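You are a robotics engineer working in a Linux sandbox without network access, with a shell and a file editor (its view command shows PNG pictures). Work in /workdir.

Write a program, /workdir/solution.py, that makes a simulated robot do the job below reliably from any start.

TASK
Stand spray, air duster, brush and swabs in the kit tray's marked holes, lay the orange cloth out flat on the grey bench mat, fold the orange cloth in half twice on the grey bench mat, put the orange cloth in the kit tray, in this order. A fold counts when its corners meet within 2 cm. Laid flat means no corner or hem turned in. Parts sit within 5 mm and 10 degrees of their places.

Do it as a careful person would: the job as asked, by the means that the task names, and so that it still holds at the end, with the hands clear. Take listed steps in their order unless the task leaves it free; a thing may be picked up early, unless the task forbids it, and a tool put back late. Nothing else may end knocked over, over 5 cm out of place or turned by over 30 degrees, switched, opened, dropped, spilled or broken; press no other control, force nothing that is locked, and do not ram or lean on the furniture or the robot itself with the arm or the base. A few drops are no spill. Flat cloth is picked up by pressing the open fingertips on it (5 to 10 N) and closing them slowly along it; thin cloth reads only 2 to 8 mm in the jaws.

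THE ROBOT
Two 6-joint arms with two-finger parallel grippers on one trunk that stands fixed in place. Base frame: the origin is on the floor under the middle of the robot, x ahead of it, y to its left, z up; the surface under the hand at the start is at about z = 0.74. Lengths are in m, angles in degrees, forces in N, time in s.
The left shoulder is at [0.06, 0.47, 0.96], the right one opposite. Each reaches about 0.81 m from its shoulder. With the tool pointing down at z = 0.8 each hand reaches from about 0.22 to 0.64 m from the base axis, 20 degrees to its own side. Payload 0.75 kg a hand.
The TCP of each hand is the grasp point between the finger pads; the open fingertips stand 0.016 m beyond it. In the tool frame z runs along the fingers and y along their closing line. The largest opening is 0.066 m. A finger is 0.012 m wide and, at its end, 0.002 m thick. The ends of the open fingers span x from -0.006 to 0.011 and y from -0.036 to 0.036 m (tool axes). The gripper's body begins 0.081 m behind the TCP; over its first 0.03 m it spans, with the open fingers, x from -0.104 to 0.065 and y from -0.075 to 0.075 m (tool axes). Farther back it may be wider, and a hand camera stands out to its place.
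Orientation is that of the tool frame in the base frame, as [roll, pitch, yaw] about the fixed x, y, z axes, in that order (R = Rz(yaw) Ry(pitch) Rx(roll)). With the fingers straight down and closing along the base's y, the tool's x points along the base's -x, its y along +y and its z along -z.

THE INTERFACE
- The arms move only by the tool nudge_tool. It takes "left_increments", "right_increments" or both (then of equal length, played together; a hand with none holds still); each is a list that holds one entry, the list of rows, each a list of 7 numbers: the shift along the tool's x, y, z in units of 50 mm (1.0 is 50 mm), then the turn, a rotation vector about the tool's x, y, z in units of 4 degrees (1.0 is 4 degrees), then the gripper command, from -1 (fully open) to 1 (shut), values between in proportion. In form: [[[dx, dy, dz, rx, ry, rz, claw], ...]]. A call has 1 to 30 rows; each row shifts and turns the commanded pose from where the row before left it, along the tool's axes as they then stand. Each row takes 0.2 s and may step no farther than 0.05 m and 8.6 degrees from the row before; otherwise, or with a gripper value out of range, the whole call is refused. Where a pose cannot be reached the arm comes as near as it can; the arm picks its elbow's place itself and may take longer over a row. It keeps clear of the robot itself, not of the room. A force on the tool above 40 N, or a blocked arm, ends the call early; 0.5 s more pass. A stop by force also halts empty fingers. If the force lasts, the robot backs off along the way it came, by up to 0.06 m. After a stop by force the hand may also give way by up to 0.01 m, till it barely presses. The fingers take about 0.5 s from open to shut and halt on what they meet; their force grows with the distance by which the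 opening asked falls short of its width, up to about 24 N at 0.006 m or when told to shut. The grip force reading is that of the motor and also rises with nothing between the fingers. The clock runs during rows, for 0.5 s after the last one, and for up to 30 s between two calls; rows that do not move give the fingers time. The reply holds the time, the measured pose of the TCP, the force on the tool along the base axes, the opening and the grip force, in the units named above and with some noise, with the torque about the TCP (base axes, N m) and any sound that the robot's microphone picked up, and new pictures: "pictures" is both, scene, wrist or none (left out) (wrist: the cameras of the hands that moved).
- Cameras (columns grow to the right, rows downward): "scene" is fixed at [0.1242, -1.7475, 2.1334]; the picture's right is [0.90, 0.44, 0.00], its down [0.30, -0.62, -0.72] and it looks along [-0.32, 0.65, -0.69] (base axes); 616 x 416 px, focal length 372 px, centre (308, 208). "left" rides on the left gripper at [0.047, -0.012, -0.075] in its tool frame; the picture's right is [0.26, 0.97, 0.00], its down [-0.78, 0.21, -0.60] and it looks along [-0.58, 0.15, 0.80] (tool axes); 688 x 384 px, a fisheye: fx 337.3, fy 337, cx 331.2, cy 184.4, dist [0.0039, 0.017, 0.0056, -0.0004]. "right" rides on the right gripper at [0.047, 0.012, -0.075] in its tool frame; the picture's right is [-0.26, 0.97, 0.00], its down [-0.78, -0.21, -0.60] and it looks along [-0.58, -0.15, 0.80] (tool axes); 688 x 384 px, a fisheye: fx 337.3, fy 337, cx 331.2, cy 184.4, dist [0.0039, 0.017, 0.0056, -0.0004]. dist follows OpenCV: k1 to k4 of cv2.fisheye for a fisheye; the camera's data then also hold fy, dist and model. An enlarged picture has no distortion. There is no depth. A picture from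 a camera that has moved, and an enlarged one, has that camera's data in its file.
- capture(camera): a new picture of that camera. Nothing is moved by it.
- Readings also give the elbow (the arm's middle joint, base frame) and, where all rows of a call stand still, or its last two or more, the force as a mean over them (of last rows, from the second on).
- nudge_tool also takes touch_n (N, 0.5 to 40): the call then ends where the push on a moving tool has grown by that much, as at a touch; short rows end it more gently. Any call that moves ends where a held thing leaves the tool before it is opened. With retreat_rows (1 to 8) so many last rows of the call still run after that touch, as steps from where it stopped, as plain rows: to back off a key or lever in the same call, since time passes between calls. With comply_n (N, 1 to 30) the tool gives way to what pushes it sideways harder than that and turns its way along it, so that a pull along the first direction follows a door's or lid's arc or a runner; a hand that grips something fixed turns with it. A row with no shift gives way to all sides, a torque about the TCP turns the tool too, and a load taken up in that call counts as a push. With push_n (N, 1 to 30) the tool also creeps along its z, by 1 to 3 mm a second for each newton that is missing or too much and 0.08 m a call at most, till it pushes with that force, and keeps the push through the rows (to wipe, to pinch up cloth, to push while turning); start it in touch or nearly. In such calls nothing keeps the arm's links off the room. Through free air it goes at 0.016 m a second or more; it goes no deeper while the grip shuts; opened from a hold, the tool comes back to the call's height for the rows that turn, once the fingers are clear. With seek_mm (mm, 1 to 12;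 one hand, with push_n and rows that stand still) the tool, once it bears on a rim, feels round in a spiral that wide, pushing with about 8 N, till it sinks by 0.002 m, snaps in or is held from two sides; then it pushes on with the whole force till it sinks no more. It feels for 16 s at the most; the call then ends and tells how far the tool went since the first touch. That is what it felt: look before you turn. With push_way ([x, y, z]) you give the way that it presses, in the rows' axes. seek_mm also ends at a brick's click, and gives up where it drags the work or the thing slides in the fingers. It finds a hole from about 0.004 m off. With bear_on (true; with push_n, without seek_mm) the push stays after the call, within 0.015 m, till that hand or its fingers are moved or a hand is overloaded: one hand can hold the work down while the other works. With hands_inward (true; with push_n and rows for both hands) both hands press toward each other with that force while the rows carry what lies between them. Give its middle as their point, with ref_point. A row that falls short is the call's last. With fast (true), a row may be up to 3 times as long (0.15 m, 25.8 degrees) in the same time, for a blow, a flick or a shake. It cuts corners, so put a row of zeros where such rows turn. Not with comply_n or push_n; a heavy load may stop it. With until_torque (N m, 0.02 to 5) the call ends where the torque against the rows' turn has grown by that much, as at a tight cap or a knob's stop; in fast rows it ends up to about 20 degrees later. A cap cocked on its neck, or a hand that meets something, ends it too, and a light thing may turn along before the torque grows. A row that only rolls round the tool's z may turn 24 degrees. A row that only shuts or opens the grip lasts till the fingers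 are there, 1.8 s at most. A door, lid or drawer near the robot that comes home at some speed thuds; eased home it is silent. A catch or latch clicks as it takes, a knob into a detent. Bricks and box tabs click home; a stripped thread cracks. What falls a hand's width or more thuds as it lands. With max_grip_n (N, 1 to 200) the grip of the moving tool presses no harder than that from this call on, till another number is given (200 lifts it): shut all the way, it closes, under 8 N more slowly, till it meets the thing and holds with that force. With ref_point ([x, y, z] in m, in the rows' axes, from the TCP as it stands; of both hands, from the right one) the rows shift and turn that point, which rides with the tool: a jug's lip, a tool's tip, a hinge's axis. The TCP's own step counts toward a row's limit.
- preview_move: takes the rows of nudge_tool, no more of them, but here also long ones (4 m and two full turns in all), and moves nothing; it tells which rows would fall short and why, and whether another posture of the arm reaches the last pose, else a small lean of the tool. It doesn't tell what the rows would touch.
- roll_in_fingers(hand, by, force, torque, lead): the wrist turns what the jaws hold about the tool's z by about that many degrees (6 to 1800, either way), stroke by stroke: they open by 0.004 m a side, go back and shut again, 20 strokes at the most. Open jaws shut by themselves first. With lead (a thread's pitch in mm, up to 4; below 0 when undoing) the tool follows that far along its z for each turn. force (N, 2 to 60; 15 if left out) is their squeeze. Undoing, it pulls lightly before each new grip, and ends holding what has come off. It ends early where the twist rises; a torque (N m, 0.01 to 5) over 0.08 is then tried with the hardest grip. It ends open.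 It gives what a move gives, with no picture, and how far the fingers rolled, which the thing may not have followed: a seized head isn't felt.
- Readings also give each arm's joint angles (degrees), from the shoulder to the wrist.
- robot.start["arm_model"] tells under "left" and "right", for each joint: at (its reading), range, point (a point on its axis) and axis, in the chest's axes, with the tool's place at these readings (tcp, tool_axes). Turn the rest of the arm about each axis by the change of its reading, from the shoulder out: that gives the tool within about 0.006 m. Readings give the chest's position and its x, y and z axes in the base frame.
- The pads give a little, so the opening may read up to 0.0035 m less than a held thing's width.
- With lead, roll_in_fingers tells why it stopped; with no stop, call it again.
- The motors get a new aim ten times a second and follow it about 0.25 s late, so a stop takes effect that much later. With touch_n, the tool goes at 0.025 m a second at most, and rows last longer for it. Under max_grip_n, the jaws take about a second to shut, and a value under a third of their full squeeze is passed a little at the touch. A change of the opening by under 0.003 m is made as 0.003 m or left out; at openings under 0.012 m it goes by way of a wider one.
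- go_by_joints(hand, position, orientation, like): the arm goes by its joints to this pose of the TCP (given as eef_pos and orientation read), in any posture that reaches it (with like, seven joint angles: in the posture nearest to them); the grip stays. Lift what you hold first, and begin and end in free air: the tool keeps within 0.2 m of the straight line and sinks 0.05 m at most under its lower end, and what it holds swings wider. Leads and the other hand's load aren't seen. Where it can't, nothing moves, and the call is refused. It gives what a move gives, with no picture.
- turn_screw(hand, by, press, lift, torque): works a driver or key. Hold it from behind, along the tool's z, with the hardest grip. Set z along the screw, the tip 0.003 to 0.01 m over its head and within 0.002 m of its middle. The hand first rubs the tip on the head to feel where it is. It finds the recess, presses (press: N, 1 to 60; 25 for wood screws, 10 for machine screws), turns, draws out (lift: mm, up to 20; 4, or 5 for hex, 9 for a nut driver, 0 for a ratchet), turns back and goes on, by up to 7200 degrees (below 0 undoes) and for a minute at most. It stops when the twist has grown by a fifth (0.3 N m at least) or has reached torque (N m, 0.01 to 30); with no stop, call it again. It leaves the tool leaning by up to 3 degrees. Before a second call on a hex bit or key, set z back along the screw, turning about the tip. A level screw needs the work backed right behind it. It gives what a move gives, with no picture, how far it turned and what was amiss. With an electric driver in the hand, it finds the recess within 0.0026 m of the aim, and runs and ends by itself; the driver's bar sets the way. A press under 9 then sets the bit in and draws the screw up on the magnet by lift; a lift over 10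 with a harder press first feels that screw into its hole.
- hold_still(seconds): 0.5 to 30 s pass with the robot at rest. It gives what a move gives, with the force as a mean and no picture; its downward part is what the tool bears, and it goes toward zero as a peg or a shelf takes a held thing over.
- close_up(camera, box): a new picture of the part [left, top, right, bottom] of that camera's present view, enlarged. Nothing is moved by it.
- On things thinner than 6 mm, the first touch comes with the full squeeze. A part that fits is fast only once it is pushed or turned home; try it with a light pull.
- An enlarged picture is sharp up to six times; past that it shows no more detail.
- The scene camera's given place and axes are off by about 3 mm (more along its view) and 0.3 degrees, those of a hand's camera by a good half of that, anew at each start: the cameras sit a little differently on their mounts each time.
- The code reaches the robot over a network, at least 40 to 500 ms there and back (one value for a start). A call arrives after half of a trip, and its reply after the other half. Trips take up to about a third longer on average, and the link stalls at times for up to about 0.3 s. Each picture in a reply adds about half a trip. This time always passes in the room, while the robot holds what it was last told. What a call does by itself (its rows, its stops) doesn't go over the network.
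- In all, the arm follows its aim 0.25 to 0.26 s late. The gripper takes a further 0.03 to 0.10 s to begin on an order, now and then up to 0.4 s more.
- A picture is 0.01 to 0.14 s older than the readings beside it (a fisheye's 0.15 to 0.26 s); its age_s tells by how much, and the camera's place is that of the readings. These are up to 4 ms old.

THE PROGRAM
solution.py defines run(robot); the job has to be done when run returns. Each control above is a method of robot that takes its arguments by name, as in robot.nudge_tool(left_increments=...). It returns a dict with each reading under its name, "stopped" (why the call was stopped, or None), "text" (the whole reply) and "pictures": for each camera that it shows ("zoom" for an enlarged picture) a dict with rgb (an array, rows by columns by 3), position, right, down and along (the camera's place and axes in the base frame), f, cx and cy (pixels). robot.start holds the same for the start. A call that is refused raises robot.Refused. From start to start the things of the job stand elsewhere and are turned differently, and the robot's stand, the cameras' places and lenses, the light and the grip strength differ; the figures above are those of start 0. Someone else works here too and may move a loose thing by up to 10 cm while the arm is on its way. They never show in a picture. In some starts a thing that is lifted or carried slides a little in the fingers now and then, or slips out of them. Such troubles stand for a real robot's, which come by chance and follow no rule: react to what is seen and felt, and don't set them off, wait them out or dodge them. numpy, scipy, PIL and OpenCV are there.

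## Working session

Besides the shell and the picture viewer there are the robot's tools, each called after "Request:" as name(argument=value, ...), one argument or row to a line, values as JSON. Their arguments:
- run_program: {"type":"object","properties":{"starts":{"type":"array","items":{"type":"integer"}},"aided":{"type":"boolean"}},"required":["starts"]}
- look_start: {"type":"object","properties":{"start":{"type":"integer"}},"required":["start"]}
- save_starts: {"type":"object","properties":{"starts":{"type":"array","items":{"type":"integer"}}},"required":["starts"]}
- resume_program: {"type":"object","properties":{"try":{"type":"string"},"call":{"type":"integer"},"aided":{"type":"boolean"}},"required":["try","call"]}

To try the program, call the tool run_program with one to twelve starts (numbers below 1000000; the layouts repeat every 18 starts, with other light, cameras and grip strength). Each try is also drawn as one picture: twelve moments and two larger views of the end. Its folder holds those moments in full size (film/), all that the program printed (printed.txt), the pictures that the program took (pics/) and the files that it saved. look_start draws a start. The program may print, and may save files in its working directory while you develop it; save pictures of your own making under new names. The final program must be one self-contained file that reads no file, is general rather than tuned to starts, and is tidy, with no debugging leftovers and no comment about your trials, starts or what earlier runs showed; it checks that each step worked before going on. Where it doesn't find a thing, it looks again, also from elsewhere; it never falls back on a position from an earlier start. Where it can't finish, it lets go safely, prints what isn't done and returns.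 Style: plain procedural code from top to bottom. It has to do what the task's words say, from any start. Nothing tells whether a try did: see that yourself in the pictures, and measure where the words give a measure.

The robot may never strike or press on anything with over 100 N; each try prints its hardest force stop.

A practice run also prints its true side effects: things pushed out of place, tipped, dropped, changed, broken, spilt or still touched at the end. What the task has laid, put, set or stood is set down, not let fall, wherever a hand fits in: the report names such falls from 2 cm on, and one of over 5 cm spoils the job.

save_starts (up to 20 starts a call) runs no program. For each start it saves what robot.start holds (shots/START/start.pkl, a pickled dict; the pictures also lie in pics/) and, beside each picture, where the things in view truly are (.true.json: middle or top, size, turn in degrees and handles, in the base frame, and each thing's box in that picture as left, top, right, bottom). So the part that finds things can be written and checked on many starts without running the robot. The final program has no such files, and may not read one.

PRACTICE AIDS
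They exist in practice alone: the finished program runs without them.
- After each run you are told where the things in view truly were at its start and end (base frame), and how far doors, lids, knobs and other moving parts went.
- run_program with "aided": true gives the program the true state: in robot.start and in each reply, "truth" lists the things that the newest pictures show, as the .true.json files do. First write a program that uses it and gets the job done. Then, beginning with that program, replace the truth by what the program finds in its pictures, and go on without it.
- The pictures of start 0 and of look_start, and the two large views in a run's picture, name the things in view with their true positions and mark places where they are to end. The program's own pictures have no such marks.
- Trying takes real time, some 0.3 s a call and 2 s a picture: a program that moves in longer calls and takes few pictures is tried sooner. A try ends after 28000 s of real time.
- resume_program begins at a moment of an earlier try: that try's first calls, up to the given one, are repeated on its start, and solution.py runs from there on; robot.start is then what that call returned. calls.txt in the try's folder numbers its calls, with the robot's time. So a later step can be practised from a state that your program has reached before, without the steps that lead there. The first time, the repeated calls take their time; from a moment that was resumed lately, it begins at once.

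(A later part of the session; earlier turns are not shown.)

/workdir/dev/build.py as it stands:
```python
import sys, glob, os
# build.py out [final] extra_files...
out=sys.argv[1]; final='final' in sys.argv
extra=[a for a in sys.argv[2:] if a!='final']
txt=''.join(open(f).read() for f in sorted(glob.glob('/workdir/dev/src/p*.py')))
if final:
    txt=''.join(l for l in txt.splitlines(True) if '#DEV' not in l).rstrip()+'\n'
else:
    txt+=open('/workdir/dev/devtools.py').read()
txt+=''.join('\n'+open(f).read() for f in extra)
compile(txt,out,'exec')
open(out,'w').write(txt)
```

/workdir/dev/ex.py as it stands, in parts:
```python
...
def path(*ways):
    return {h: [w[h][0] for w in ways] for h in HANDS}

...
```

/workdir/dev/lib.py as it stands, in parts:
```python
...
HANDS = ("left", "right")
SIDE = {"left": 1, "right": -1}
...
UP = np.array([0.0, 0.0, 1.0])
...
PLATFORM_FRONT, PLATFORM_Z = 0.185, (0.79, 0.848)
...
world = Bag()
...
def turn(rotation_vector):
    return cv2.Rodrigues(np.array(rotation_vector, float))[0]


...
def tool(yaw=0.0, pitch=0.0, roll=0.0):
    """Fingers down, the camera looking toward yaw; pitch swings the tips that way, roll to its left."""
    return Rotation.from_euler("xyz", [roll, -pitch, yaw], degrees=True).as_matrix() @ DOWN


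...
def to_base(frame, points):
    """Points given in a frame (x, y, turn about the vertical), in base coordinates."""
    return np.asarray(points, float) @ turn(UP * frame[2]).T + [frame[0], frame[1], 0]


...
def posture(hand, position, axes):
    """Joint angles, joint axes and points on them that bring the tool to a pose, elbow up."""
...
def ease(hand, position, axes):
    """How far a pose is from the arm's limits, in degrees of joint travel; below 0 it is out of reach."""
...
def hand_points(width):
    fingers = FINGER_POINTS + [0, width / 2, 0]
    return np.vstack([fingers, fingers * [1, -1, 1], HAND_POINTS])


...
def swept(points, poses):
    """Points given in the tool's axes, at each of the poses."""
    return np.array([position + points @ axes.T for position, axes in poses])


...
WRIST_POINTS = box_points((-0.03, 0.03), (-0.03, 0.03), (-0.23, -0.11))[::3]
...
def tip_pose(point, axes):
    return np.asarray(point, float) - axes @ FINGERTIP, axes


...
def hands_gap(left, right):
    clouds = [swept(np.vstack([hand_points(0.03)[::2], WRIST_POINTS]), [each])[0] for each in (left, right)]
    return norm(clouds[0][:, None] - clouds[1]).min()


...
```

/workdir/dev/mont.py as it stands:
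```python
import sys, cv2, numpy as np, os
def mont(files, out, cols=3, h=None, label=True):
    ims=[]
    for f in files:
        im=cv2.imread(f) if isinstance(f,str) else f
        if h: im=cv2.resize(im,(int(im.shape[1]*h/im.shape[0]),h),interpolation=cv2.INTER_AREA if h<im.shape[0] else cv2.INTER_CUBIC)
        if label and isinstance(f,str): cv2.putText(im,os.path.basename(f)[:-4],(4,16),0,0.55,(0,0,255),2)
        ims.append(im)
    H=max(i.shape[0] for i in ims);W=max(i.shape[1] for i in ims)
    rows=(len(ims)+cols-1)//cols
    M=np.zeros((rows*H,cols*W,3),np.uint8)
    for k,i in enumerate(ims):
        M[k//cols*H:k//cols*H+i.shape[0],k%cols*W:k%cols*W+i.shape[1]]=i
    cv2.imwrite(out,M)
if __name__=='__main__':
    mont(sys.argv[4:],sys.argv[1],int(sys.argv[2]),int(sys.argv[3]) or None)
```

```bash
cd /workdir; cat dev/src/p10_base.py dev/src/p20_move.py dev/src/p60_outline.py dev/src/p80_run.py
```

```text
"""Stands four cleaning things in the kit tray, spreads the cloth, folds it twice and stows it.

The arms' readings are first calibrated against the mat's edges and the tray's holes; all
places below are in that corrected base frame.
"""
from itertools import combinations, permutations, product
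from types import SimpleNamespace as Bag

import cv2
import numpy as np
from scipy.ndimage import gaussian_filter1d, maximum_filter1d
from scipy.optimize import least_squares
from scipy.spatial.transform import Rotation

# ---------------------------------------------------------------- dimensions (m)

HANDS = ("left", "right")
SIDE = {"left": 1, "right": -1}
OTHER = {"left": "right", "right": "left"}
SHOULDER = {hand: np.array([0.06, 0.47 * SIDE[hand], 0.96]) for hand in HANDS}
UPPER_ARM, FOREARM, HAND_LENGTH = 0.3059, 0.300, 0.1997
JOINT_RANGE = np.array([(-175, 175), (-182, -8.8), (-9, 166), (-175, 175), (-105, 126), (-175, 175)])
TIP = 0.016
OPEN = 0.066
UP = np.array([0.0, 0.0, 1.0])
DOWN = np.diag([-1.0, 1.0, -1.0])

TABLE = 0.74
MAT_HALF = (0.3411, 0.3718)
TRAY_HALF = (0.155, 0.111)
RACK_TOP = TABLE + 0.0344
RACK_X = (0.072, 0.1517)
RACK_HALF_WIDTH = 0.1075
TRAY_FLOOR = TABLE + 0.004
BASIN_X, BASIN_HALF = -0.04, (0.11, 0.106)
HOLE_X = 0.1163
HOLES = {"spray": (0.0787, 0.0161), "air duster": (0.0228, 0.0196),
         "brush": (-0.0314, 0.0095), "swabs": (-0.0795, 0.0130)}
PLATFORM_FRONT, PLATFORM_Z = 0.185, (0.79, 0.848)

# Each item is a cylinder with a coloured band and a cap; its colour goes up to "dyed", and it is
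# gripped at "grip" over its foot.
ITEMS = {"spray": Bag(radius=0.0153, band=(0.0135, 0.0689), dyed=0.068, cap=0.009, height=0.110, grip=0.060),
         "air duster": Bag(radius=0.0188, band=(0.0055, 0.0912), dyed=0.091, cap=0.012, height=0.124, grip=0.074),
         "brush": Bag(radius=0.0088, band=(0.0005, 0.0649), dyed=0.064, cap=0.009, height=0.097, grip=0.059),
         "swabs": Bag(radius=0.0122, band=(0.007, 0.0649), dyed=0.086, cap=0.013, height=0.086, grip=0.062)}

# Colours: direction in the plane of blueness and greenness, how narrow it is, and the least strength.
COLOURS = {"spray": (-1, 2.5, 0.15), "air duster": (200, 4.0, 0.15), "brush": (88, 2.0, 0.33),
           "swabs": (287, 2.0, 0.11), "cloth": (177, 2.2, 0.22)}
# Close to, an item also mirrors the cloth, so its colour is taken less narrowly.
HELD_COLOURS = {"spray": (-1, 1.2, 0.15), "air duster": (200, 4.0, 0.15), "brush": (98, 0.7, 0.33),
                "swabs": (275, 0.7, 0.14)}

# Spread of an arm's reading errors: six joint zeros, the shift and lean of its foot, and the
# shift and turn of its camera on the mount.
ERROR_SPREAD = np.r_[np.radians([0.8, 0.8, 0.8, 3, 3, 3]), [0.012] * 3, [0.006] * 2,
                     [0.0018] * 3, [0.003] * 3]
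JOINT_PLAY = np.radians(0.07)

world = Bag()


class Failed(Exception):
    """A step of the job can't be done."""


class Missed(Failed):
    """One go at a step came to nothing; after a new look it can be tried again."""


# ---------------------------------------------------------------- geometry

def unit(vector):
    vector = np.asarray(vector, float)
    return vector / np.maximum(np.linalg.norm(vector, axis=-1, keepdims=True), 1e-12)


def norm(vector):
    return np.linalg.norm(vector, axis=-1)


def turn(rotation_vector):
    return cv2.Rodrigues(np.array(rotation_vector, float))[0]


def turn_between(first, second):
    """Rotation vector, in base axes, that takes one orientation to the other."""
    return Rotation.from_matrix(second @ first.T).as_rotvec()


def tilt_to(axis):
    """The least rotation that takes the vertical to an axis."""
    return turn(unit(np.cross(UP, axis)) * np.arccos(np.clip(axis[2], -1, 1)))


def heading(degrees):
    return np.array([np.cos(np.radians(degrees)), np.sin(np.radians(degrees)), 0.0])


def bearing(vector):
    return np.degrees(np.arctan2(vector[1], vector[0]))


def at_height(point, z):
    return np.array([point[0], point[1], z])


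def tool(yaw=0.0, pitch=0.0, roll=0.0):
    """Fingers down, the camera looking toward yaw; pitch swings the tips that way, roll to its left."""
    return Rotation.from_euler("xyz", [roll, -pitch, yaw], degrees=True).as_matrix() @ DOWN


def tool_angles(hand, axes):
    """Yaw, pitch and roll of the tool, the yaw within the range of the hand's wrist."""
    roll, pitch, yaw = Rotation.from_matrix(axes @ DOWN).as_euler("xyz", degrees=True)
    middle = -45 * SIDE[hand]
    return np.array([(yaw - middle + 180) % 360 - 180 + middle, -pitch, roll])


def between(hand, first, second, shares):
    """Poses on the straight way from one pose to another."""
    start, end = tool_angles(hand, first[1]), tool_angles(hand, second[1])
    return [(first[0] + share * (second[0] - first[0]), tool(*(start + share * (end - start)))) for share in shares]


def to_base(frame, points):
    """Points given in a frame (x, y, turn about the vertical), in base coordinates."""
    return np.asarray(points, float) @ turn(UP * frame[2]).T + [frame[0], frame[1], 0]


def to_frame(frame, points):
    return (np.asarray(points, float) - [frame[0], frame[1], 0]) @ turn(UP * frame[2])


# ---------------------------------------------------------------- the arms' kinematics

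def posture(hand, position, axes):
    """Joint angles, joint axes and points on them that bring the tool to a pose, elbow up."""
    shoulder = SHOULDER[hand]
    wrist = position - HAND_LENGTH * axes[:, 2]
    span = wrist - shoulder
    reach = norm(span)
    out = unit(at_height(span, 0))
    across = np.array([-out[1], out[0], 0])
    bend = (UPPER_ARM ** 2 + reach ** 2 - FOREARM ** 2) / (2 * UPPER_ARM * reach)
    rise = np.arctan2(span[2], span @ out) + np.arccos(np.clip(bend, -1, 1))
    elbow = shoulder + UPPER_ARM * (np.cos(rise) * out + np.sin(rise) * UP)
    forearm = unit(wrist - elbow)
    hinge = unit(np.cross(forearm, axes[:, 2]))
    angles = np.degrees([
        np.arctan2(out[1], out[0]), -rise, rise - np.arctan2(forearm[2], forearm @ out),
        np.arctan2(np.cross(across, hinge) @ forearm, across @ hinge),
        np.arccos(np.clip(forearm @ axes[:, 2], -1, 1)),
        np.arctan2(np.cross(hinge, axes[:, 1]) @ axes[:, 2], hinge @ axes[:, 1])])
    return Bag(angles=angles, reach=reach, elbow=elbow, wrist=wrist,
               axes=np.array([UP, across, across, forearm, hinge, axes[:, 2]]),
               points=np.array([shoulder, shoulder, elbow, wrist, wrist, wrist]))


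def correction(hand, arm, play=0.0):
    """Rotation and shift that take what is read in a posture to where it truly is."""
    error = world.error[hand]
    rotation = turn([error[9], error[10], 0])
    shift = SHOULDER[hand] - rotation @ SHOULDER[hand] + error[6:9]
    for axis, point, angle in zip(arm.axes, arm.points, error[:6] + play):
        step = turn(axis * angle)
        shift = shift + rotation @ (point - step @ point)
        rotation = rotation @ step
    return rotation, shift


def true_pose(hand, position, axes):
    rotation, shift = correction(hand, posture(hand, position, axes))
    return rotation @ position + shift, rotation @ axes


def motor_pose(hand, position, axes):
    """The pose to ask for so that the tool truly gets to this one."""
    asked = position, axes
    for _ in range(3):
        rotation, shift = correction(hand, posture(hand, *asked))
        asked = rotation.T @ (position - shift), rotation.T @ axes
    return asked


def ease(hand, position, axes):
    """How far a pose is from the arm's limits, in degrees of joint travel; below 0 it is out of reach."""
    arm = posture(hand, np.asarray(position, float), axes)
    if arm.reach > UPPER_ARM + FOREARM:
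        return -20 - 1000 * (arm.reach - UPPER_ARM - FOREARM)
    room = np.minimum(arm.angles - JOINT_RANGE[:, 0], JOINT_RANGE[:, 1] - arm.angles)
    return min(room[1], (room[[0, 3, 4, 5]] - 6).min(), (arm.angles[2] - 20) / 2, arm.angles[4] - 15)


# ---------------------------------------------------------------- moving

def reading(hand):
    axes = Rotation.from_euler("xyz", world.reply[hand + "_orientation"], degrees=True).as_matrix()
    return np.array(world.reply[hand + "_eef_pos"], float), axes


def pose(hand):
    return true_pose(hand, *reading(hand))


def opening(hand):
    return world.reply[hand + "_width"]


def force(hand):
    return np.array(world.reply.get(hand + "_mean force", world.reply[hand + "_wrist_force"]), float)


def claw(width):
    return float(np.clip(1 - 2 * width / OPEN, -1, 1))


def send(rows, **options):
    """Plays rows of (position, axes, opening) in motor terms. Returns why it stopped, or None."""
    for first in range(0, len(next(iter(rows.values()))), 30):
        increments = {}
        for hand, poses in rows.items():
            steps = []
            for position, axes, width in poses[first:first + 30]:
                last_position, last_axes = world.command[hand]
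                shift = last_axes.T @ (position - last_position) / 0.05
                twist = Rotation.from_matrix(last_axes.T @ axes).as_rotvec(degrees=True) / 4
                steps.append([*map(float, shift), *map(float, twist), claw(width)])
                world.command[hand], world.jaws[hand] = (position, axes), width
            increments[hand + "_increments"] = [steps]
        world.reply = world.robot.nudge_tool(**increments, **options)
        stopped = world.reply["stopped"]
        if stopped or "out of reach" in world.reply["text"]:
            for hand in rows:
                world.command[hand] = reading(hand)
                if not stopped:
                    recommand(hand, *reading(hand))
            return stopped or "out of reach"
    return None


def recommand(hand, position, axes):
    """Makes the commanded pose known again by asking for a pose close by as a whole."""
    try:
        world.reply = world.robot.go_by_joints(
            hand=hand, position=position.tolist(), like=list(world.reply[hand + "_joint angles"]),
            orientation=Rotation.from_matrix(axes).as_euler("xyz", degrees=True).tolist())
        world.command[hand] = reading(hand) if world.reply["stopped"] else (position, axes)
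    except world.robot.Refused:
        world.command[hand] = reading(hand)


def move(paths, step=0.035, rest=0, **options):
    """Takes one hand or both through lists of true poses, leg by leg together, in straight lines."""
    rows = {hand: [] for hand in paths}
    last = dict(world.command)
    for leg in range(max(len(path) for path in paths.values())):
        goals = {hand: path[min(leg, len(path) - 1)] for hand, path in paths.items()}
        goals = {hand: motor_pose(hand, np.asarray(goal[0], float), goal[1]) for hand, goal in goals.items()}
        count = 1
        for hand, goal in goals.items():
            yaw, pitch, roll = abs(tool_angles(hand, goal[1]) - tool_angles(hand, last[hand][1]))
            count = max(count, int(np.ceil(norm(goal[0] - last[hand][0]) / step)),
                        int(np.ceil((np.hypot(yaw, pitch) + roll) / min(8.0, 3 + 150 * step))))
        for hand, goal in goals.items():
            rows[hand] += [(*row, world.jaws[hand])
                           for row in between(hand, last[hand], goal, np.arange(1, count + 1) / count)]
        last.update(goals)
    return send({hand: poses + poses[-1:] * rest for hand, poses in rows.items()}, **options)


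def settle(goals, within=0.001, tries=4):
    """Takes up the joints' friction until the hands are at their goals."""
    for _ in range(tries):
        rows = {}
        for hand, (position, axes) in goals.items():
            wanted, now = motor_pose(hand, np.asarray(position, float), axes), reading(hand)
            shift, twist = wanted[0] - now[0], turn_between(now[1], wanted[1])
            if norm(shift) > within or norm(twist) > 10 * within:
                shift *= min(1, 0.02 / norm(shift))
                twist *= min(1, 0.05 / max(norm(twist), 1e-9))
                position, axes = world.command[hand]
                rows[hand] = [(position + shift, turn(twist) @ axes, world.jaws[hand])]
        if not rows or send(rows):
            return


def press(hand, newtons, widths, **options):
    """Presses straight down while the jaws go through these openings. Call rise() afterwards."""
    down = [float(part) for part in pose(hand)[1].T @ -UP]
    stopped = send({hand: [(*world.command[hand], width) for width in widths]}, push_n=newtons, push_way=down, **options)
    if not stopped:
        world.command[hand] = reading(hand)[0] - 0.002 * newtons * UP, world.command[hand][1]
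    return stopped


def rise(hand, goal, step=0.015):
    """Moves off after pressing, which leaves the commanded pose unknown, and makes it known again."""
    stopped = move({hand: [goal]}, step)
    position, axes = motor_pose(hand, *goal)
    if not stopped and norm(position - reading(hand)[0]) < 0.04:
        recommand(hand, position, axes)
    return stopped


def set_jaws(widths, rows=1, rest=0, **options):
    """Opens or shuts the jaws of one hand or both over some rows."""
    return send({hand: [(*world.command[hand], value) for value in
                        [*np.linspace(world.jaws[hand], width, rows + 1)[1:], *[width] * rest]]
                 for hand, width in widths.items()}, **options)


# ---------------------------------------------------------------- seeing the cloth

CLOTH = 0.315
CELL = 0.002
OVERVIEW = (40, 0, 630, 60)


def silhouette(views, z):
    """The cloth's outline at a height, anticlockwise and a cell apart, with how far inside it each cell is; or None."""
    reach = np.add(MAT_HALF, 0.1)
    grid = level_grid(world.mat[:2] - reach, world.mat[:2] + reach, z, CELL)
    votes, seen = cloth_votes(views, grid)
    mask = cv2.morphologyEx((votes > 0.7).astype(np.uint8), cv2.MORPH_OPEN, np.ones((3, 3)))
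    contours = cv2.findContours(mask, cv2.RETR_EXTERNAL, cv2.CHAIN_APPROX_NONE)[0]
    contour = max(contours, key=cv2.contourArea, default=None)
    if contour is None or cv2.contourArea(contour) * CELL ** 2 < 0.002:
        return None
    mask = cv2.drawContours(np.zeros_like(mask), [contour], -1, 1, -1)
    points = gaussian_filter1d(grid[contour[:, 0, 1], contour[:, 0, 0]], 0.8, axis=0, mode="wrap")
    if np.cross(points, np.roll(points, -1, 0))[:, 2].sum() < 0:
        points = points[::-1]
    lengths = np.cumsum(norm(points - np.roll(points, 1, 0)))
    outline = np.column_stack([np.interp(np.arange(0, lengths[-1], CELL), lengths, part, period=lengths[-1])
                               for part in (*points.T[:2], np.full(len(points), TABLE))])
    return Bag(outline=outline, origin=grid[0, 0], depth=cv2.distanceTransform(mask, cv2.DIST_L2, 5) * CELL,
               middle=at_height(grid[mask > 0].mean(0), TABLE), cover=mask.sum() * (CELL / CLOTH) ** 2,
               whole=seen[cv2.dilate(mask, np.ones((7, 7))) > 0].all(), z=z)


def depth_in(shape, points):
    return sample(shape.depth, (points - shape.origin)[..., 1::-1] / CELL)


def bends(shape, arm):
    """By how many degrees the outline turns left at each point, between stretches of this length."""
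    ahead, behind = (np.roll(shape.outline, -way * round(arm / CELL), 0) - shape.outline for way in (1, -1))
    return np.degrees(np.arctan2(np.cross(ahead, behind)[:, 2], -(ahead * behind).sum(1)))


def squareness(shape):
    """How much each point of the outline is like a corner of the cloth lying flat, from 0 to 1."""
    return np.exp(-sum(((bends(shape, arm) - angle) / 30) ** 2 for arm, angle in ((0.014, 80), (0.04, 87))))


def likely_hems(shape):
    """Stretches of the outline that may be hems, the likeliest first: their two ends and their length."""
    bend, square, count = bends(shape, 0.018), squareness(shape), len(shape.outline)
    tips = np.flatnonzero((bend > 40) & (bend == maximum_filter1d(bend, 21, mode="wrap")))
    stretches = [(first, last, 0.0) for first, last in permutations(tips, 2)]
    stretches += [(tip - back, tip - back + 100, 0.03) for tip in tips for back in (0, 100)]
    hems = []
    for first, last, doubt in stretches:
        ends = np.array([first, last]) % count
        chord, arc = norm(np.subtract(*shape.outline[ends])), (last - first) % count * CELL
        if 0.1 < chord < CLOTH + 0.03 and arc < CLOTH + 0.07:
            score = chord - 0.7 * (arc - chord) - 3 * max(chord - CLOTH - 0.008, 0) + 0.03 * square[ends].sum() - doubt
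            hems.append(Bag(score=score, ends=shape.outline[ends], length=min(arc + 0.015, CLOTH)))
    return sorted(hems, key=lambda hem: -hem.score)


def four_corners(shape):
    """The outline as a quadrangle, from the near right corner on: corners, sides, and how it departs from them."""
    angle = (cv2.minAreaRect(shape.outline[:, :2].astype(np.float32))[2] + 45) % 90 - 45
    indices = [np.argmax(shape.outline @ heading(angle + way)) for way in (225, 315, 45, 135)]
    corners = shape.outline[indices]
    sides = np.roll(corners, -1, 0) - corners
    bulges = [np.cross(np.roll(shape.outline, -first, 0)[:(last - first) % len(shape.outline) + 1] - corner, unit(side))[:, 2]
              for first, last, corner, side in zip(indices, np.roll(indices, -1), corners, sides)]
    return Bag(corners=corners, turned=angle, sides=norm(sides), diagonals=norm(corners[:2] - corners[2:]),
               bends=maximum_filter1d(bends(shape, 0.016), 5, mode="wrap")[indices],
               dent=-min(map(min, bulges)), bulge=max(map(max, bulges)))


# ---------------------------------------------------------------- the job

def fold_cloth(shape):
    """Lays the cloth out and folds it twice, beginning anew where a fold isn't true. Returns its silhouette."""
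    for _ in range(6):
        world.done = len(ITEMS)
        shape = lay_out(shape)
        world.done += 1
        log("FLAT")  #DEV
        try:
            shape = fold_first(shape)
            if folded_once(shape):
                log("FOLDED1")  #DEV
                shape = fold_second(shape)
                if on_mat(shape) and folded_twice(shape):
                    log("FOLDED2")  #DEV
                    world.done += 1
                    return shape
        except Missed as trouble:
            log("MISSED", trouble)  #DEV
            drop_cloth()
            shape = see_cloth(work_centre())
    raise Failed("the orange cloth could not be folded")


def put_cloth_away():
    world.heap = []
    park(*HANDS)
    shape = draw_into_tray(fold_cloth(see_cloth(work_centre())), heading(225))
    log("END", shape is not None and in_tray(shape), shape is not None and folded_twice(shape))  #DEV
    world.done += 1


def let_go_of_all():
    for hand in list(world.held):
        put_down(hand)
        world.jaws[hand] = OPEN
        move({hand: [pose(hand)]}, rest=3)
    drop_cloth()


def run(robot):
    robot = Spy(robot)  #DEV
    begin(robot)
    steps = ["stand the %s in its hole" % name for name in ITEMS]
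    steps += ["lay the cloth out flat", "fold it twice", "put it in the kit tray"]
    try:
        take_stock(calibrate())
        log('calibrated', world.debug, world.mat, world.tray); pickle.dump((world.error, world.mat, world.tray, world.cast), open('cal.pkl', 'wb'))  #DEV
        for name in ITEMS:
            stand_item(name)
            world.done += 1
        log('ITEMS DONE')  #DEV
        put_cloth_away()
    except (Failed, robot.Refused) as trouble:
        log('FAILED', trouble)  #DEV
        print("Stopped because %s. Not done: %s." % (trouble, "; ".join(steps[world.done:])))
        let_go_of_all()
    park(*HANDS)
```

```bash
cd /workdir; cat dev/devtools.py; cat dev/an34.py
```

```text
# ================================================================ DEV TOOLS
import os, pickle, time
np.set_printoptions(suppress=True, linewidth=200, precision=4)
DEV = Bag(cap=8, log=None, truth={}, calls=0, scene=None, looks=[], start=None)


def log(*items):
    if DEV.log is None:
        DEV.log = open('log.txt', 'w')
    now = getattr(world, 'reply', {}).get('time_s', 0)
    print('[%d %.0f]' % (DEV.calls, now), *[np.round(x, 4).tolist() if isinstance(x, np.ndarray) else round(float(x), 4) if isinstance(x, (float, np.floating)) else x for x in items], file=DEV.log, flush=True)


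class Spy:
    def __init__(self, robot):
        self.inner, self.start, self.Refused = robot, robot.start, robot.Refused
        self.note(robot.start)
        if 'truth' in robot.start and 'kit tray' not in DEV.truth:
            self.note(robot.capture(camera='scene'))
        DEV.start = int(os.getcwd().rsplit('start', 1)[1].split('_')[0]) if 'start' in os.getcwd() else -1
        DEV.scene = robot.start.get('pictures', {}).get('scene')
        if DEV.scene is None:
            DEV.scene = robot.capture(camera='scene')['pictures']['scene']

    def note(self, reply):
        for thing in reply.get('truth', []):
            DEV.truth['basin' if thing['name'] == 'kit tray' and 'top' in thing else thing['name']] = thing

    def __getattr__(self, name):
        def call(**kw):
            reply = getattr(self.inner, name)(**kw)
            DEV.calls += 1
            self.note(reply)
            if reply.get('stopped'):
                log('STOP', reply['stopped'])
            if name in ('nudge_tool', 'go_by_joints'):
                extra = [l for l in reply['text'].split('\n') if not l.startswith(('left_', 'right_', 'time_s', 'chest', 'stopped', 'truth', 'stops so far')) and 'joints allow' not in l]
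                if extra: log('TEXT', ' | '.join(extra)[:400])
            if name == 'close_up':
                picture = reply['pictures']['zoom']
                state = {k: getattr(world, k, None) for k in ('error', 'mat', 'tray', 'filled', 'cast', 'places', 'held')}
                os.makedirs('looks', exist_ok=True)
                with open('looks/%04d_%s.pkl' % (DEV.calls, kw['camera']), 'wb') as f:
                    pickle.dump(dict(camera=kw['camera'], picture={k: v for k, v in picture.items() if k != 'rgb'},
                                     png=cv2.imencode('.png', np.asarray(picture['rgb'])[..., ::-1], [cv2.IMWRITE_PNG_COMPRESSION, 1])[1],
                                     reply={k: v for k, v in world.reply.items() if k not in ('pictures', 'text', 'truth')},
                                     state=state, truth=dict(DEV.truth), tag=getattr(DEV, 'tag', '')), f)
            return reply
        return call


def gauge():
    if not hasattr(DEV, 'gauge') or getattr(DEV, 'offline', False):
        DEV.gauge = (world.tray[0], world.tray[1], world.mat[2]), at_height(DEV.truth['kit tray']['centre'], 0) - [0, 0.0012, 0]
    return DEV.gauge


def mine(points):
    """True base-frame points in my calibrated frame."""
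    return to_base(gauge()[0], np.asarray(points, float) - gauge()[1])


def theirs(points):
    return to_frame(gauge()[0], points) + gauge()[1]


def film(centre=(0.42, 0.0, 0.88), half=0.28, tag=''):
    s = DEV.scene
    d = np.array(centre) - s['position']; z = d @ s['along']
    u, v = s['cx'] + s['f'] * (d @ s['right']) / z, s['cy'] + s['f'] * (d @ s['down']) / z
    w = s['f'] * half / z
    DEV.tag = tag
    world.robot.close_up(camera='scene', box=[float(max(0, u - w * 1.48)), float(max(0, v - w)), float(min(616, u + w * 1.48)), float(min(416, v + w))])
    DEV.tag = ''
    t = DEV.truth.get('orange cloth')
    if t and world.tray is not None:
        log(tag, 'cloth', np.round(mine(t['own_corners']), 3), t['lies_open'], t['top_z'])


def cached_calibration():
    name = '/workdir/dev/cache/%d.pkl' % DEV.start
    if os.path.exists(name):
        world.error, world.mat, world.tray, world.cast = pickle.load(open(name, 'rb'))
        return None
    views = calibrate()
    log('calibrated', world.debug, world.mat, world.tray)
    pickle.dump((world.error, world.mat, world.tray, world.cast), open('cal.pkl', 'wb'))
    return views


def resumed(robot):
    begin(Spy(robot))
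    cached_calibration()
    for hand in HANDS:
        world.jaws[hand] = opening(hand) if opening(hand) > 0.012 else 0.0
        recommand(hand, *reading(hand))


def truth_now():
    t = DEV.truth.get('orange cloth')
    return (np.round(mine(t['own_corners']) * 1000).astype(int).tolist(), t['lies_open'], t['top_z']) if t else None


def report(shape):
    if shape is None: return log('REPORT none')
    q = four_corners(shape); t = DEV.truth.get('orange cloth'); mm = lambda v: np.round(np.asarray(v) * 1000).astype(int).tolist()
    log('SEEN cover %.2f' % shape.cover, 'mid', mm(shape.middle[:2]), 'sides', mm(q.sides), 'diag', mm(q.diagonals), 'bends', q.bends.round().astype(int), 'dent', mm(q.dent), 'bulge', mm(q.bulge), 'turn %.0f' % q.turned, '' if shape.whole else 'PART')
    if t:
        c = mine(t['own_corners'])
        log('  TRUE', t['lies_open'], 'top', t['top_z'], 'sides', mm(norm((c - np.roll(c, -1, 0))[:, :2])), 'diag', mm(norm((c[:2] - c[2:])[:, :2])), mm(c), 'SPREAD %d' % mm(norm(c[:, None, :2] - c[:, :2]).max()) if t['lies_open'] < 0.36 else '')


def stock():
    world.filled = set(ITEMS)
    world.places = {name: (hole_point(name, TRAY_FLOOR), UP) for name in ITEMS}
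import sys; sys.path.insert(0,'/workdir/dev')
from off import *
world.error={h:np.zeros(17) for h in HANDS}
def show(frame,way,holds):
    for x,z,half,pl,pr in way:
        out=[];P=[]
        for hand,pitch in zip(HANDS,(pl,pr)):
            p=to_base(frame,(x,SIDE[hand]*half,z)); ax=turn(UP*frame[2])@turn((0,-np.radians(pitch),0))@holds[hand]
            g=tip_pose(p,ax); l=leaning(hand,p,ax); P.append(l)
            pts=swept(np.vstack([hand_points(0.035),WRIST_POINTS]),[l])[0]
            plat=np.maximum(pts[:,0]-PLATFORM_FRONT,np.maximum(pts[:,2]-PLATFORM_Z[1],PLATFORM_Z[0]-pts[:,2])).min()
            out.append('%s %s ease %3.0f leaned %2.0f J %s low %.3f plat %.3f'%(hand[0],p[:2].round(2),ease(hand,*g),np.degrees(norm(turn_between(ax,l[1]))),posture(hand,*l).angles[3:].round(),pts[:,2].min(),plat))
        print('x %.3f z %.3f p %d %d'%(x,z,pl,pr),' | '.join(out),'gap %.3f'%hands_gap(*P))
if __name__=='__main__':
  for ll,lr in ((10,18),(10,24),(15,20)):
    holds={'left':tool(-90,ll),'right':tool(-90,-lr)}
    print('leans',ll,lr)
    for y in (0.06,0.13):
      show((0.42,y,0),[(0,0.745,.066,0,0)],holds)
      for phi in (0,20):
        show((0.48,y-0.01,np.radians(phi)),[(0.085,0.92,.068,10,10),(0.05,0.885,.068,20,15),(-.055,.795,.068,40,15),(-.1,.772,.068,55,15)],holds)
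```

```bash
cd /workdir; cat > dev/an35.py <<'EOF'
import sys; sys.path.insert(0,'/workdir/dev')
from off import *
world.error={h:np.zeros(17) for h in HANDS}
PTS=np.vstack([hand_points(0.03),WRIST_POINTS])
def state(frame,x,z,half,pitch,holds):
    P=[];E=[];J=[];low=[];plat=[]
    for hand in HANDS:
        p=to_base(frame,(x,SIDE[hand]*half,z)); ax=turn(UP*frame[2])@turn((0,-np.radians(pitch),0))@holds[hand]
        g=tip_pose(p,ax); P.append(g); E.append(ease(hand,*g)); J.append(posture(hand,*g).angles[3:].round())
        pts=swept(PTS,[g])[0]; low.append(pts[:,2].min())
        plat.append(np.maximum(pts[:,0]-PLATFORM_FRONT,np.maximum(pts[:,2]-PLATFORM_Z[1],PLATFORM_Z[0]-pts[:,2])).min())
    return P,E,J,min(low),min(plat)
if __name__=='__main__':
  res=[]
  for phi in (0,20,30,45,60,75):
    for ll,lr in ((10,18),(18,10),(5,24),(24,5)):
      holds={'left':tool(-90,ll),'right':tool(-90,-lr)}
      for xe in (0.32,0.35,0.38,0.41,0.44):
        for ye in (-0.04,0,0.04,0.08,0.12):
          fr=(xe,ye,np.radians(phi))
          for tau in (55,45,35):
            best=None
            for p0 in (0,15,30):
              way=[(0.185,0.92,p0),(0.15,0.885,p0+(tau-p0)*.2),(0.1,0.84,p0+(tau-p0)*.5),(0.045,0.795,p0+(tau-p0)*.8),(0,0.772,tau)]
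              S=[state(fr,x,z,.068,p,holds) for x,z,p in way]
              e=min(min(s[1]) for s in S)
              if best is None or e>best[0]: best=(e,p0,S)
            e,p0,S=best
            if e>2 and min(s[4] for s in S)>0.02:
                res.append((tau,phi,ll,lr,xe,ye,p0,round(e,1),round(min(hands_gap(*S[i][0]) for i in (0,4)),3),round(S[-1][3],3),[j.tolist() for j in S[-1][2]]))
                break
  for r in sorted(res,key=lambda r:(-r[0],r[1],-r[7]))[:70]: print(r)
EOF
time python3 dev/an35.py
```

```text
(45, 0, 18, 10, 0.35, 0, 15, np.float64(5.7), np.float64(0.049), np.float64(0.758), [[105.0, 31.0, -66.0], [-86.0, 36.0, -131.0]])
(45, 0, 10, 18, 0.35, 0.04, 15, np.float64(5.4), np.float64(0.03), np.float64(0.758), [[93.0, 35.0, -57.0], [-96.0, 31.0, -123.0]])
(45, 0, 10, 18, 0.35, 0, 15, np.float64(5.2), np.float64(0.03), np.float64(0.758), [[84.0, 36.0, -48.0], [-107.0, 31.0, -112.0]])
(45, 0, 10, 18, 0.41, 0.04, 30, np.float64(4.4), np.float64(0.03), np.float64(0.758), [[95.0, 30.0, -50.0], [-96.0, 26.0, -129.0]])
(45, 0, 18, 10, 0.35, -0.04, 15, np.float64(3.7), np.float64(0.049), np.float64(0.758), [[94.0, 31.0, -55.0], [-95.0, 35.0, -122.0]])
(45, 0, 18, 10, 0.41, 0, 30, np.float64(3.7), np.float64(0.049), np.float64(0.758), [[107.0, 26.0, -60.0], [-86.0, 32.0, -138.0]])
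(45, 0, 5, 24, 0.38, 0.08, 30, np.float64(3.5), np.float64(0.02), np.float64(0.758), [[92.0, 35.0, -52.0], [-103.0, 25.0, -121.0]])
(45, 0, 10, 18, 0.41, 0, 30, np.float64(3.2), np.float64(0.03), np.float64(0.758), [[85.0, 32.0, -41.0], [-110.0, 26.0, -117.0]])
(45, 0, 18, 10, 0.41, -0.04, 30, np.float64(2.5), np.float64(0.049), np.float64(0.758), [[94.0, 27.0, -48.0], [-97.0, 30.0, -128.0]])
(45, 0, 10, 18, 0.38, 0.08, 30, np.float64(2.2), np.float64(0.03), np.float64(0.758), [[105.0, 32.0, -63.0], [-85.0, 30.0, -137.0]])
real	0m13.280s
user	0m13.279s
sys	0m0.092s
```

```bash
cd /workdir; cat > dev/an36.py <<'EOF'
import sys; sys.path.insert(0,'/workdir/dev')
from off import *
from an35 import state
def show(fr,way,holds,half=.068):
    for x,z,p in way:
        P,E,J,low,plat=state(fr,x,z,half,p,holds)
        print('  x %.3f z %.3f p %2.0f'%(x,z,p),np.round(E),[j.tolist() for j in J],'reach',[round(posture(h,*q).reach,3) for h,q in zip(HANDS,P)],'low %.3f plat %.3f gap %.3f'%(low,plat,hands_gap(*P)))
if __name__=='__main__':
  for phi,xe,ye,ll,lr in ((0,.35,.04,10,18),(30,.36,0.0,10,18),(45,.38,-0.02,18,10),(45,.38,0.03,18,10),(60,.40,-0.02,18,10)):
    print(phi,xe,ye,ll,lr)
    holds={'left':tool(-90,ll),'right':tool(-90,-lr)}
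    show((xe,ye,np.radians(phi)),[(0.185,0.92,0),(0.185,0.92,15),(0.185,0.92,30),(0.15,0.885,30),(0.1,0.84,35),(0.045,0.795,40),(0,0.772,45),(0,0.772,55)],holds)
EOF
python3 dev/an36.py
```

```text
0 0.35 0.04 10 18
  x 0.185 z 0.920 p  0 [ -4. -39.] [[-8.0, 95.0, 54.0], [14.0, 94.0, 130.0]] reach [np.float64(0.603), np.float64(0.625)] low 0.918 plat 0.275 gap 0.030
  x 0.185 z 0.920 p 15 [13.  5.] [[1.0, 66.0, 53.0], [4.0, 67.0, 128.0]] reach [np.float64(0.558), np.float64(0.584)] low 0.914 plat 0.249 gap 0.030
  x 0.185 z 0.920 p 30 [22. 16.] [[16.0, 46.0, 43.0], [-10.0, 45.0, 135.0]] reach [np.float64(0.514), np.float64(0.544)] low 0.910 plat 0.227 gap 0.030
  x 0.150 z 0.885 p 30 [23. 21.] [[21.0, 38.0, 35.0], [-14.0, 36.0, 142.0]] reach [np.float64(0.48), np.float64(0.513)] low 0.875 plat 0.192 gap 0.030
  x 0.100 z 0.840 p 35 [13. -1.] [[45.0, 28.0, 6.0], [-39.0, 24.0, 170.0]] reach [np.float64(0.427), np.float64(0.464)] low 0.828 plat 0.131 gap 0.030
  x 0.045 z 0.795 p 40 [12.  8.] [[78.0, 27.0, -34.0], [-78.0, 23.0, -146.0]] reach [np.float64(0.383), np.float64(0.424)] low 0.782 plat 0.070 gap 0.030
  x 0.000 z 0.772 p 45 [20. 16.] [[93.0, 35.0, -57.0], [-96.0, 31.0, -123.0]] reach [np.float64(0.358), np.float64(0.402)] low 0.758 plat 0.031 gap 0.030
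  x 0.000 z 0.772 p 55 [31. 27.] [[103.0, 46.0, -68.0], [-107.0, 42.0, -113.0]] reach [np.float64(0.354), np.float64(0.398)] low 0.755 plat 0.003 gap 0.030
30 0.36 0.0 10 18
  x 0.185 z 0.920 p  0 [  19. -123.] [[-4.0, 71.0, 26.0], [18.0, 100.0, 104.0]] reach [np.float64(0.53), np.float64(0.709)] low 0.918 plat 0.214 gap 0.030
  x 0.185 z 0.920 p 15 [ 23. -71.] [[12.0, 62.0, 16.0], [15.0, 86.0, 100.0]] reach [np.float64(0.508), np.float64(0.657)] low 0.914 plat 0.194 gap 0.030
  x 0.185 z 0.920 p 30 [26. -8.] [[32.0, 57.0, 1.0], [13.0, 69.0, 96.0]] reach [np.float64(0.488), np.float64(0.606)] low 0.910 plat 0.180 gap 0.030
  x 0.150 z 0.885 p 30 [29. 11.] [[35.0, 54.0, -7.0], [16.0, 47.0, 90.0]] reach [np.float64(0.473), np.float64(0.565)] low 0.875 plat 0.149 gap 0.030
  x 0.100 z 0.840 p 35 [31.  9.] [[45.0, 53.0, -24.0], [24.0, 24.0, 79.0]] reach [np.float64(0.458), np.float64(0.495)] low 0.828 plat 0.103 gap 0.030
  x 0.045 z 0.795 p 40 [31. -8.] [[52.0, 56.0, -38.0], [89.0, 7.0, 14.0]] reach [np.float64(0.46), np.float64(0.426)] low 0.782 plat 0.051 gap 0.030
  x 0.000 z 0.772 p 45 [25.  3.] [[54.0, 62.0, -45.0], [165.0, 18.0, -63.0]] reach [np.float64(0.474), np.float64(0.373)] low 0.758 plat 0.008 gap 0.030
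  x 0.000 z 0.772 p 55 [20. -8.] [[61.0, 70.0, -49.0], [177.0, 33.0, -77.0]] reach [np.float64(0.484), np.float64(0.356)] low 0.755 plat -0.006 gap 0.030
45 0.38 -0.02 18 10
  x 0.185 z 0.920 p  0 [  28. -164.] [[-3.0, 54.0, 10.0], [10.0, 103.0, 91.0]] reach [np.float64(0.476), np.float64(0.75)] low 0.918 plat 0.184 gap 0.049
  x 0.185 z 0.920 p 15 [  29. -109.] [[17.0, 53.0, -5.0], [10.0, 89.0, 88.0]] reach [np.float64(0.469), np.float64(0.695)] low 0.914 plat 0.169 gap 0.049
  x 0.185 z 0.920 p 30 [ 30. -54.] [[37.0, 55.0, -19.0], [11.0, 74.0, 85.0]] reach [np.float64(0.464), np.float64(0.64)] low 0.910 plat 0.158 gap 0.049
  x 0.150 z 0.885 p 30 [31. -1.] [[40.0, 54.0, -27.0], [12.0, 62.0, 83.0]] reach [np.float64(0.459), np.float64(0.599)] low 0.875 plat 0.133 gap 0.049
  x 0.100 z 0.840 p 35 [30. 18.] [[47.0, 57.0, -39.0], [21.0, 33.0, 71.0]] reach [np.float64(0.465), np.float64(0.526)] low 0.828 plat 0.091 gap 0.049
  x 0.045 z 0.795 p 40 [26. -1.] [[50.0, 63.0, -47.0], [55.0, 14.0, 34.0]] reach [np.float64(0.488), np.float64(0.454)] low 0.782 plat 0.047 gap 0.049
  x 0.000 z 0.772 p 45 [18.  0.] [[51.0, 71.0, -49.0], [130.0, 15.0, -42.0]] reach [np.float64(0.517), np.float64(0.397)] low 0.758 plat 0.010 gap 0.049
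  x 0.000 z 0.772 p 55 [12. 14.] [[57.0, 79.0, -49.0], [155.0, 29.0, -69.0]] reach [np.float64(0.532), np.float64(0.377)] low 0.756 plat 0.002 gap 0.049
45 0.38 0.03 18 10
  x 0.185 z 0.920 p  0 [  32. -198.] [[-5.0, 52.0, 17.0], [10.0, 102.0, 94.0]] reach [np.float64(0.45), np.float64(0.784)] low 0.918 plat 0.184 gap 0.049
  x 0.185 z 0.920 p 15 [  33. -143.] [[16.0, 48.0, 0.0], [10.0, 88.0, 91.0]] reach [np.float64(0.439), np.float64(0.729)] low 0.914 plat 0.169 gap 0.049
  x 0.185 z 0.920 p 30 [ 35. -89.] [[39.0, 50.0, -17.0], [10.0, 72.0, 88.0]] reach [np.float64(0.429), np.float64(0.675)] low 0.910 plat 0.158 gap 0.049
  x 0.150 z 0.885 p 30 [ 33. -48.] [[42.0, 48.0, -27.0], [10.0, 70.0, 88.0]] reach [np.float64(0.421), np.float64(0.634)] low 0.875 plat 0.133 gap 0.049
  x 0.100 z 0.840 p 35 [36. 12.] [[51.0, 51.0, -42.0], [14.0, 39.0, 80.0]] reach [np.float64(0.422), np.float64(0.561)] low 0.828 plat 0.091 gap 0.049
  x 0.045 z 0.795 p 40 [33.  0.] [[55.0, 57.0, -52.0], [34.0, 15.0, 58.0]] reach [np.float64(0.441), np.float64(0.489)] low 0.782 plat 0.047 gap 0.049
  x 0.000 z 0.772 p 45 [25. -5.] [[55.0, 65.0, -56.0], [123.0, 10.0, -32.0]] reach [np.float64(0.469), np.float64(0.432)] low 0.758 plat 0.010 gap 0.049
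  x 0.000 z 0.772 p 55 [19.  9.] [[59.0, 73.0, -56.0], [160.0, 24.0, -70.0]] reach [np.float64(0.484), np.float64(0.412)] low 0.756 plat 0.002 gap 0.049
60 0.4 -0.02 18 10
  x 0.185 z 0.920 p  0 [  33. -199.] [[4.0, 51.0, -12.0], [10.0, 105.0, 79.0]] reach [np.float64(0.446), np.float64(0.785)] low 0.918 plat 0.156 gap 0.049
  x 0.185 z 0.920 p 15 [  31. -145.] [[23.0, 57.0, -25.0], [13.0, 91.0, 76.0]] reach [np.float64(0.455), np.float64(0.731)] low 0.914 plat 0.147 gap 0.049
  x 0.185 z 0.920 p 30 [ 30. -93.] [[38.0, 66.0, -34.0], [18.0, 76.0, 71.0]] reach [np.float64(0.464), np.float64(0.679)] low 0.910 plat 0.139 gap 0.049
  x 0.150 z 0.885 p 30 [ 29. -53.] [[39.0, 65.0, -40.0], [19.0, 74.0, 70.0]] reach [np.float64(0.469), np.float64(0.639)] low 0.875 plat 0.121 gap 0.049
  x 0.100 z 0.840 p 35 [26. 10.] [[42.0, 69.0, -47.0], [28.0, 48.0, 55.0]] reach [np.float64(0.493), np.float64(0.57)] low 0.828 plat 0.090 gap 0.049
  x 0.045 z 0.795 p 40 [19. 15.] [[43.0, 77.0, -50.0], [51.0, 30.0, 26.0]] reach [np.float64(0.532), np.float64(0.501)] low 0.782 plat 0.058 gap 0.049
  x 0.000 z 0.772 p 45 [ 6. 11.] [[44.0, 88.0, -47.0], [84.0, 26.0, -11.0]] reach [np.float64(0.573), np.float64(0.449)] low 0.758 plat 0.032 gap 0.049
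  x 0.000 z 0.772 p 55 [-3. 17.] [[51.0, 99.0, -42.0], [112.0, 32.0, -42.0]] reach [np.float64(0.592), np.float64(0.431)] low 0.756 plat 0.004 gap 0.049
```

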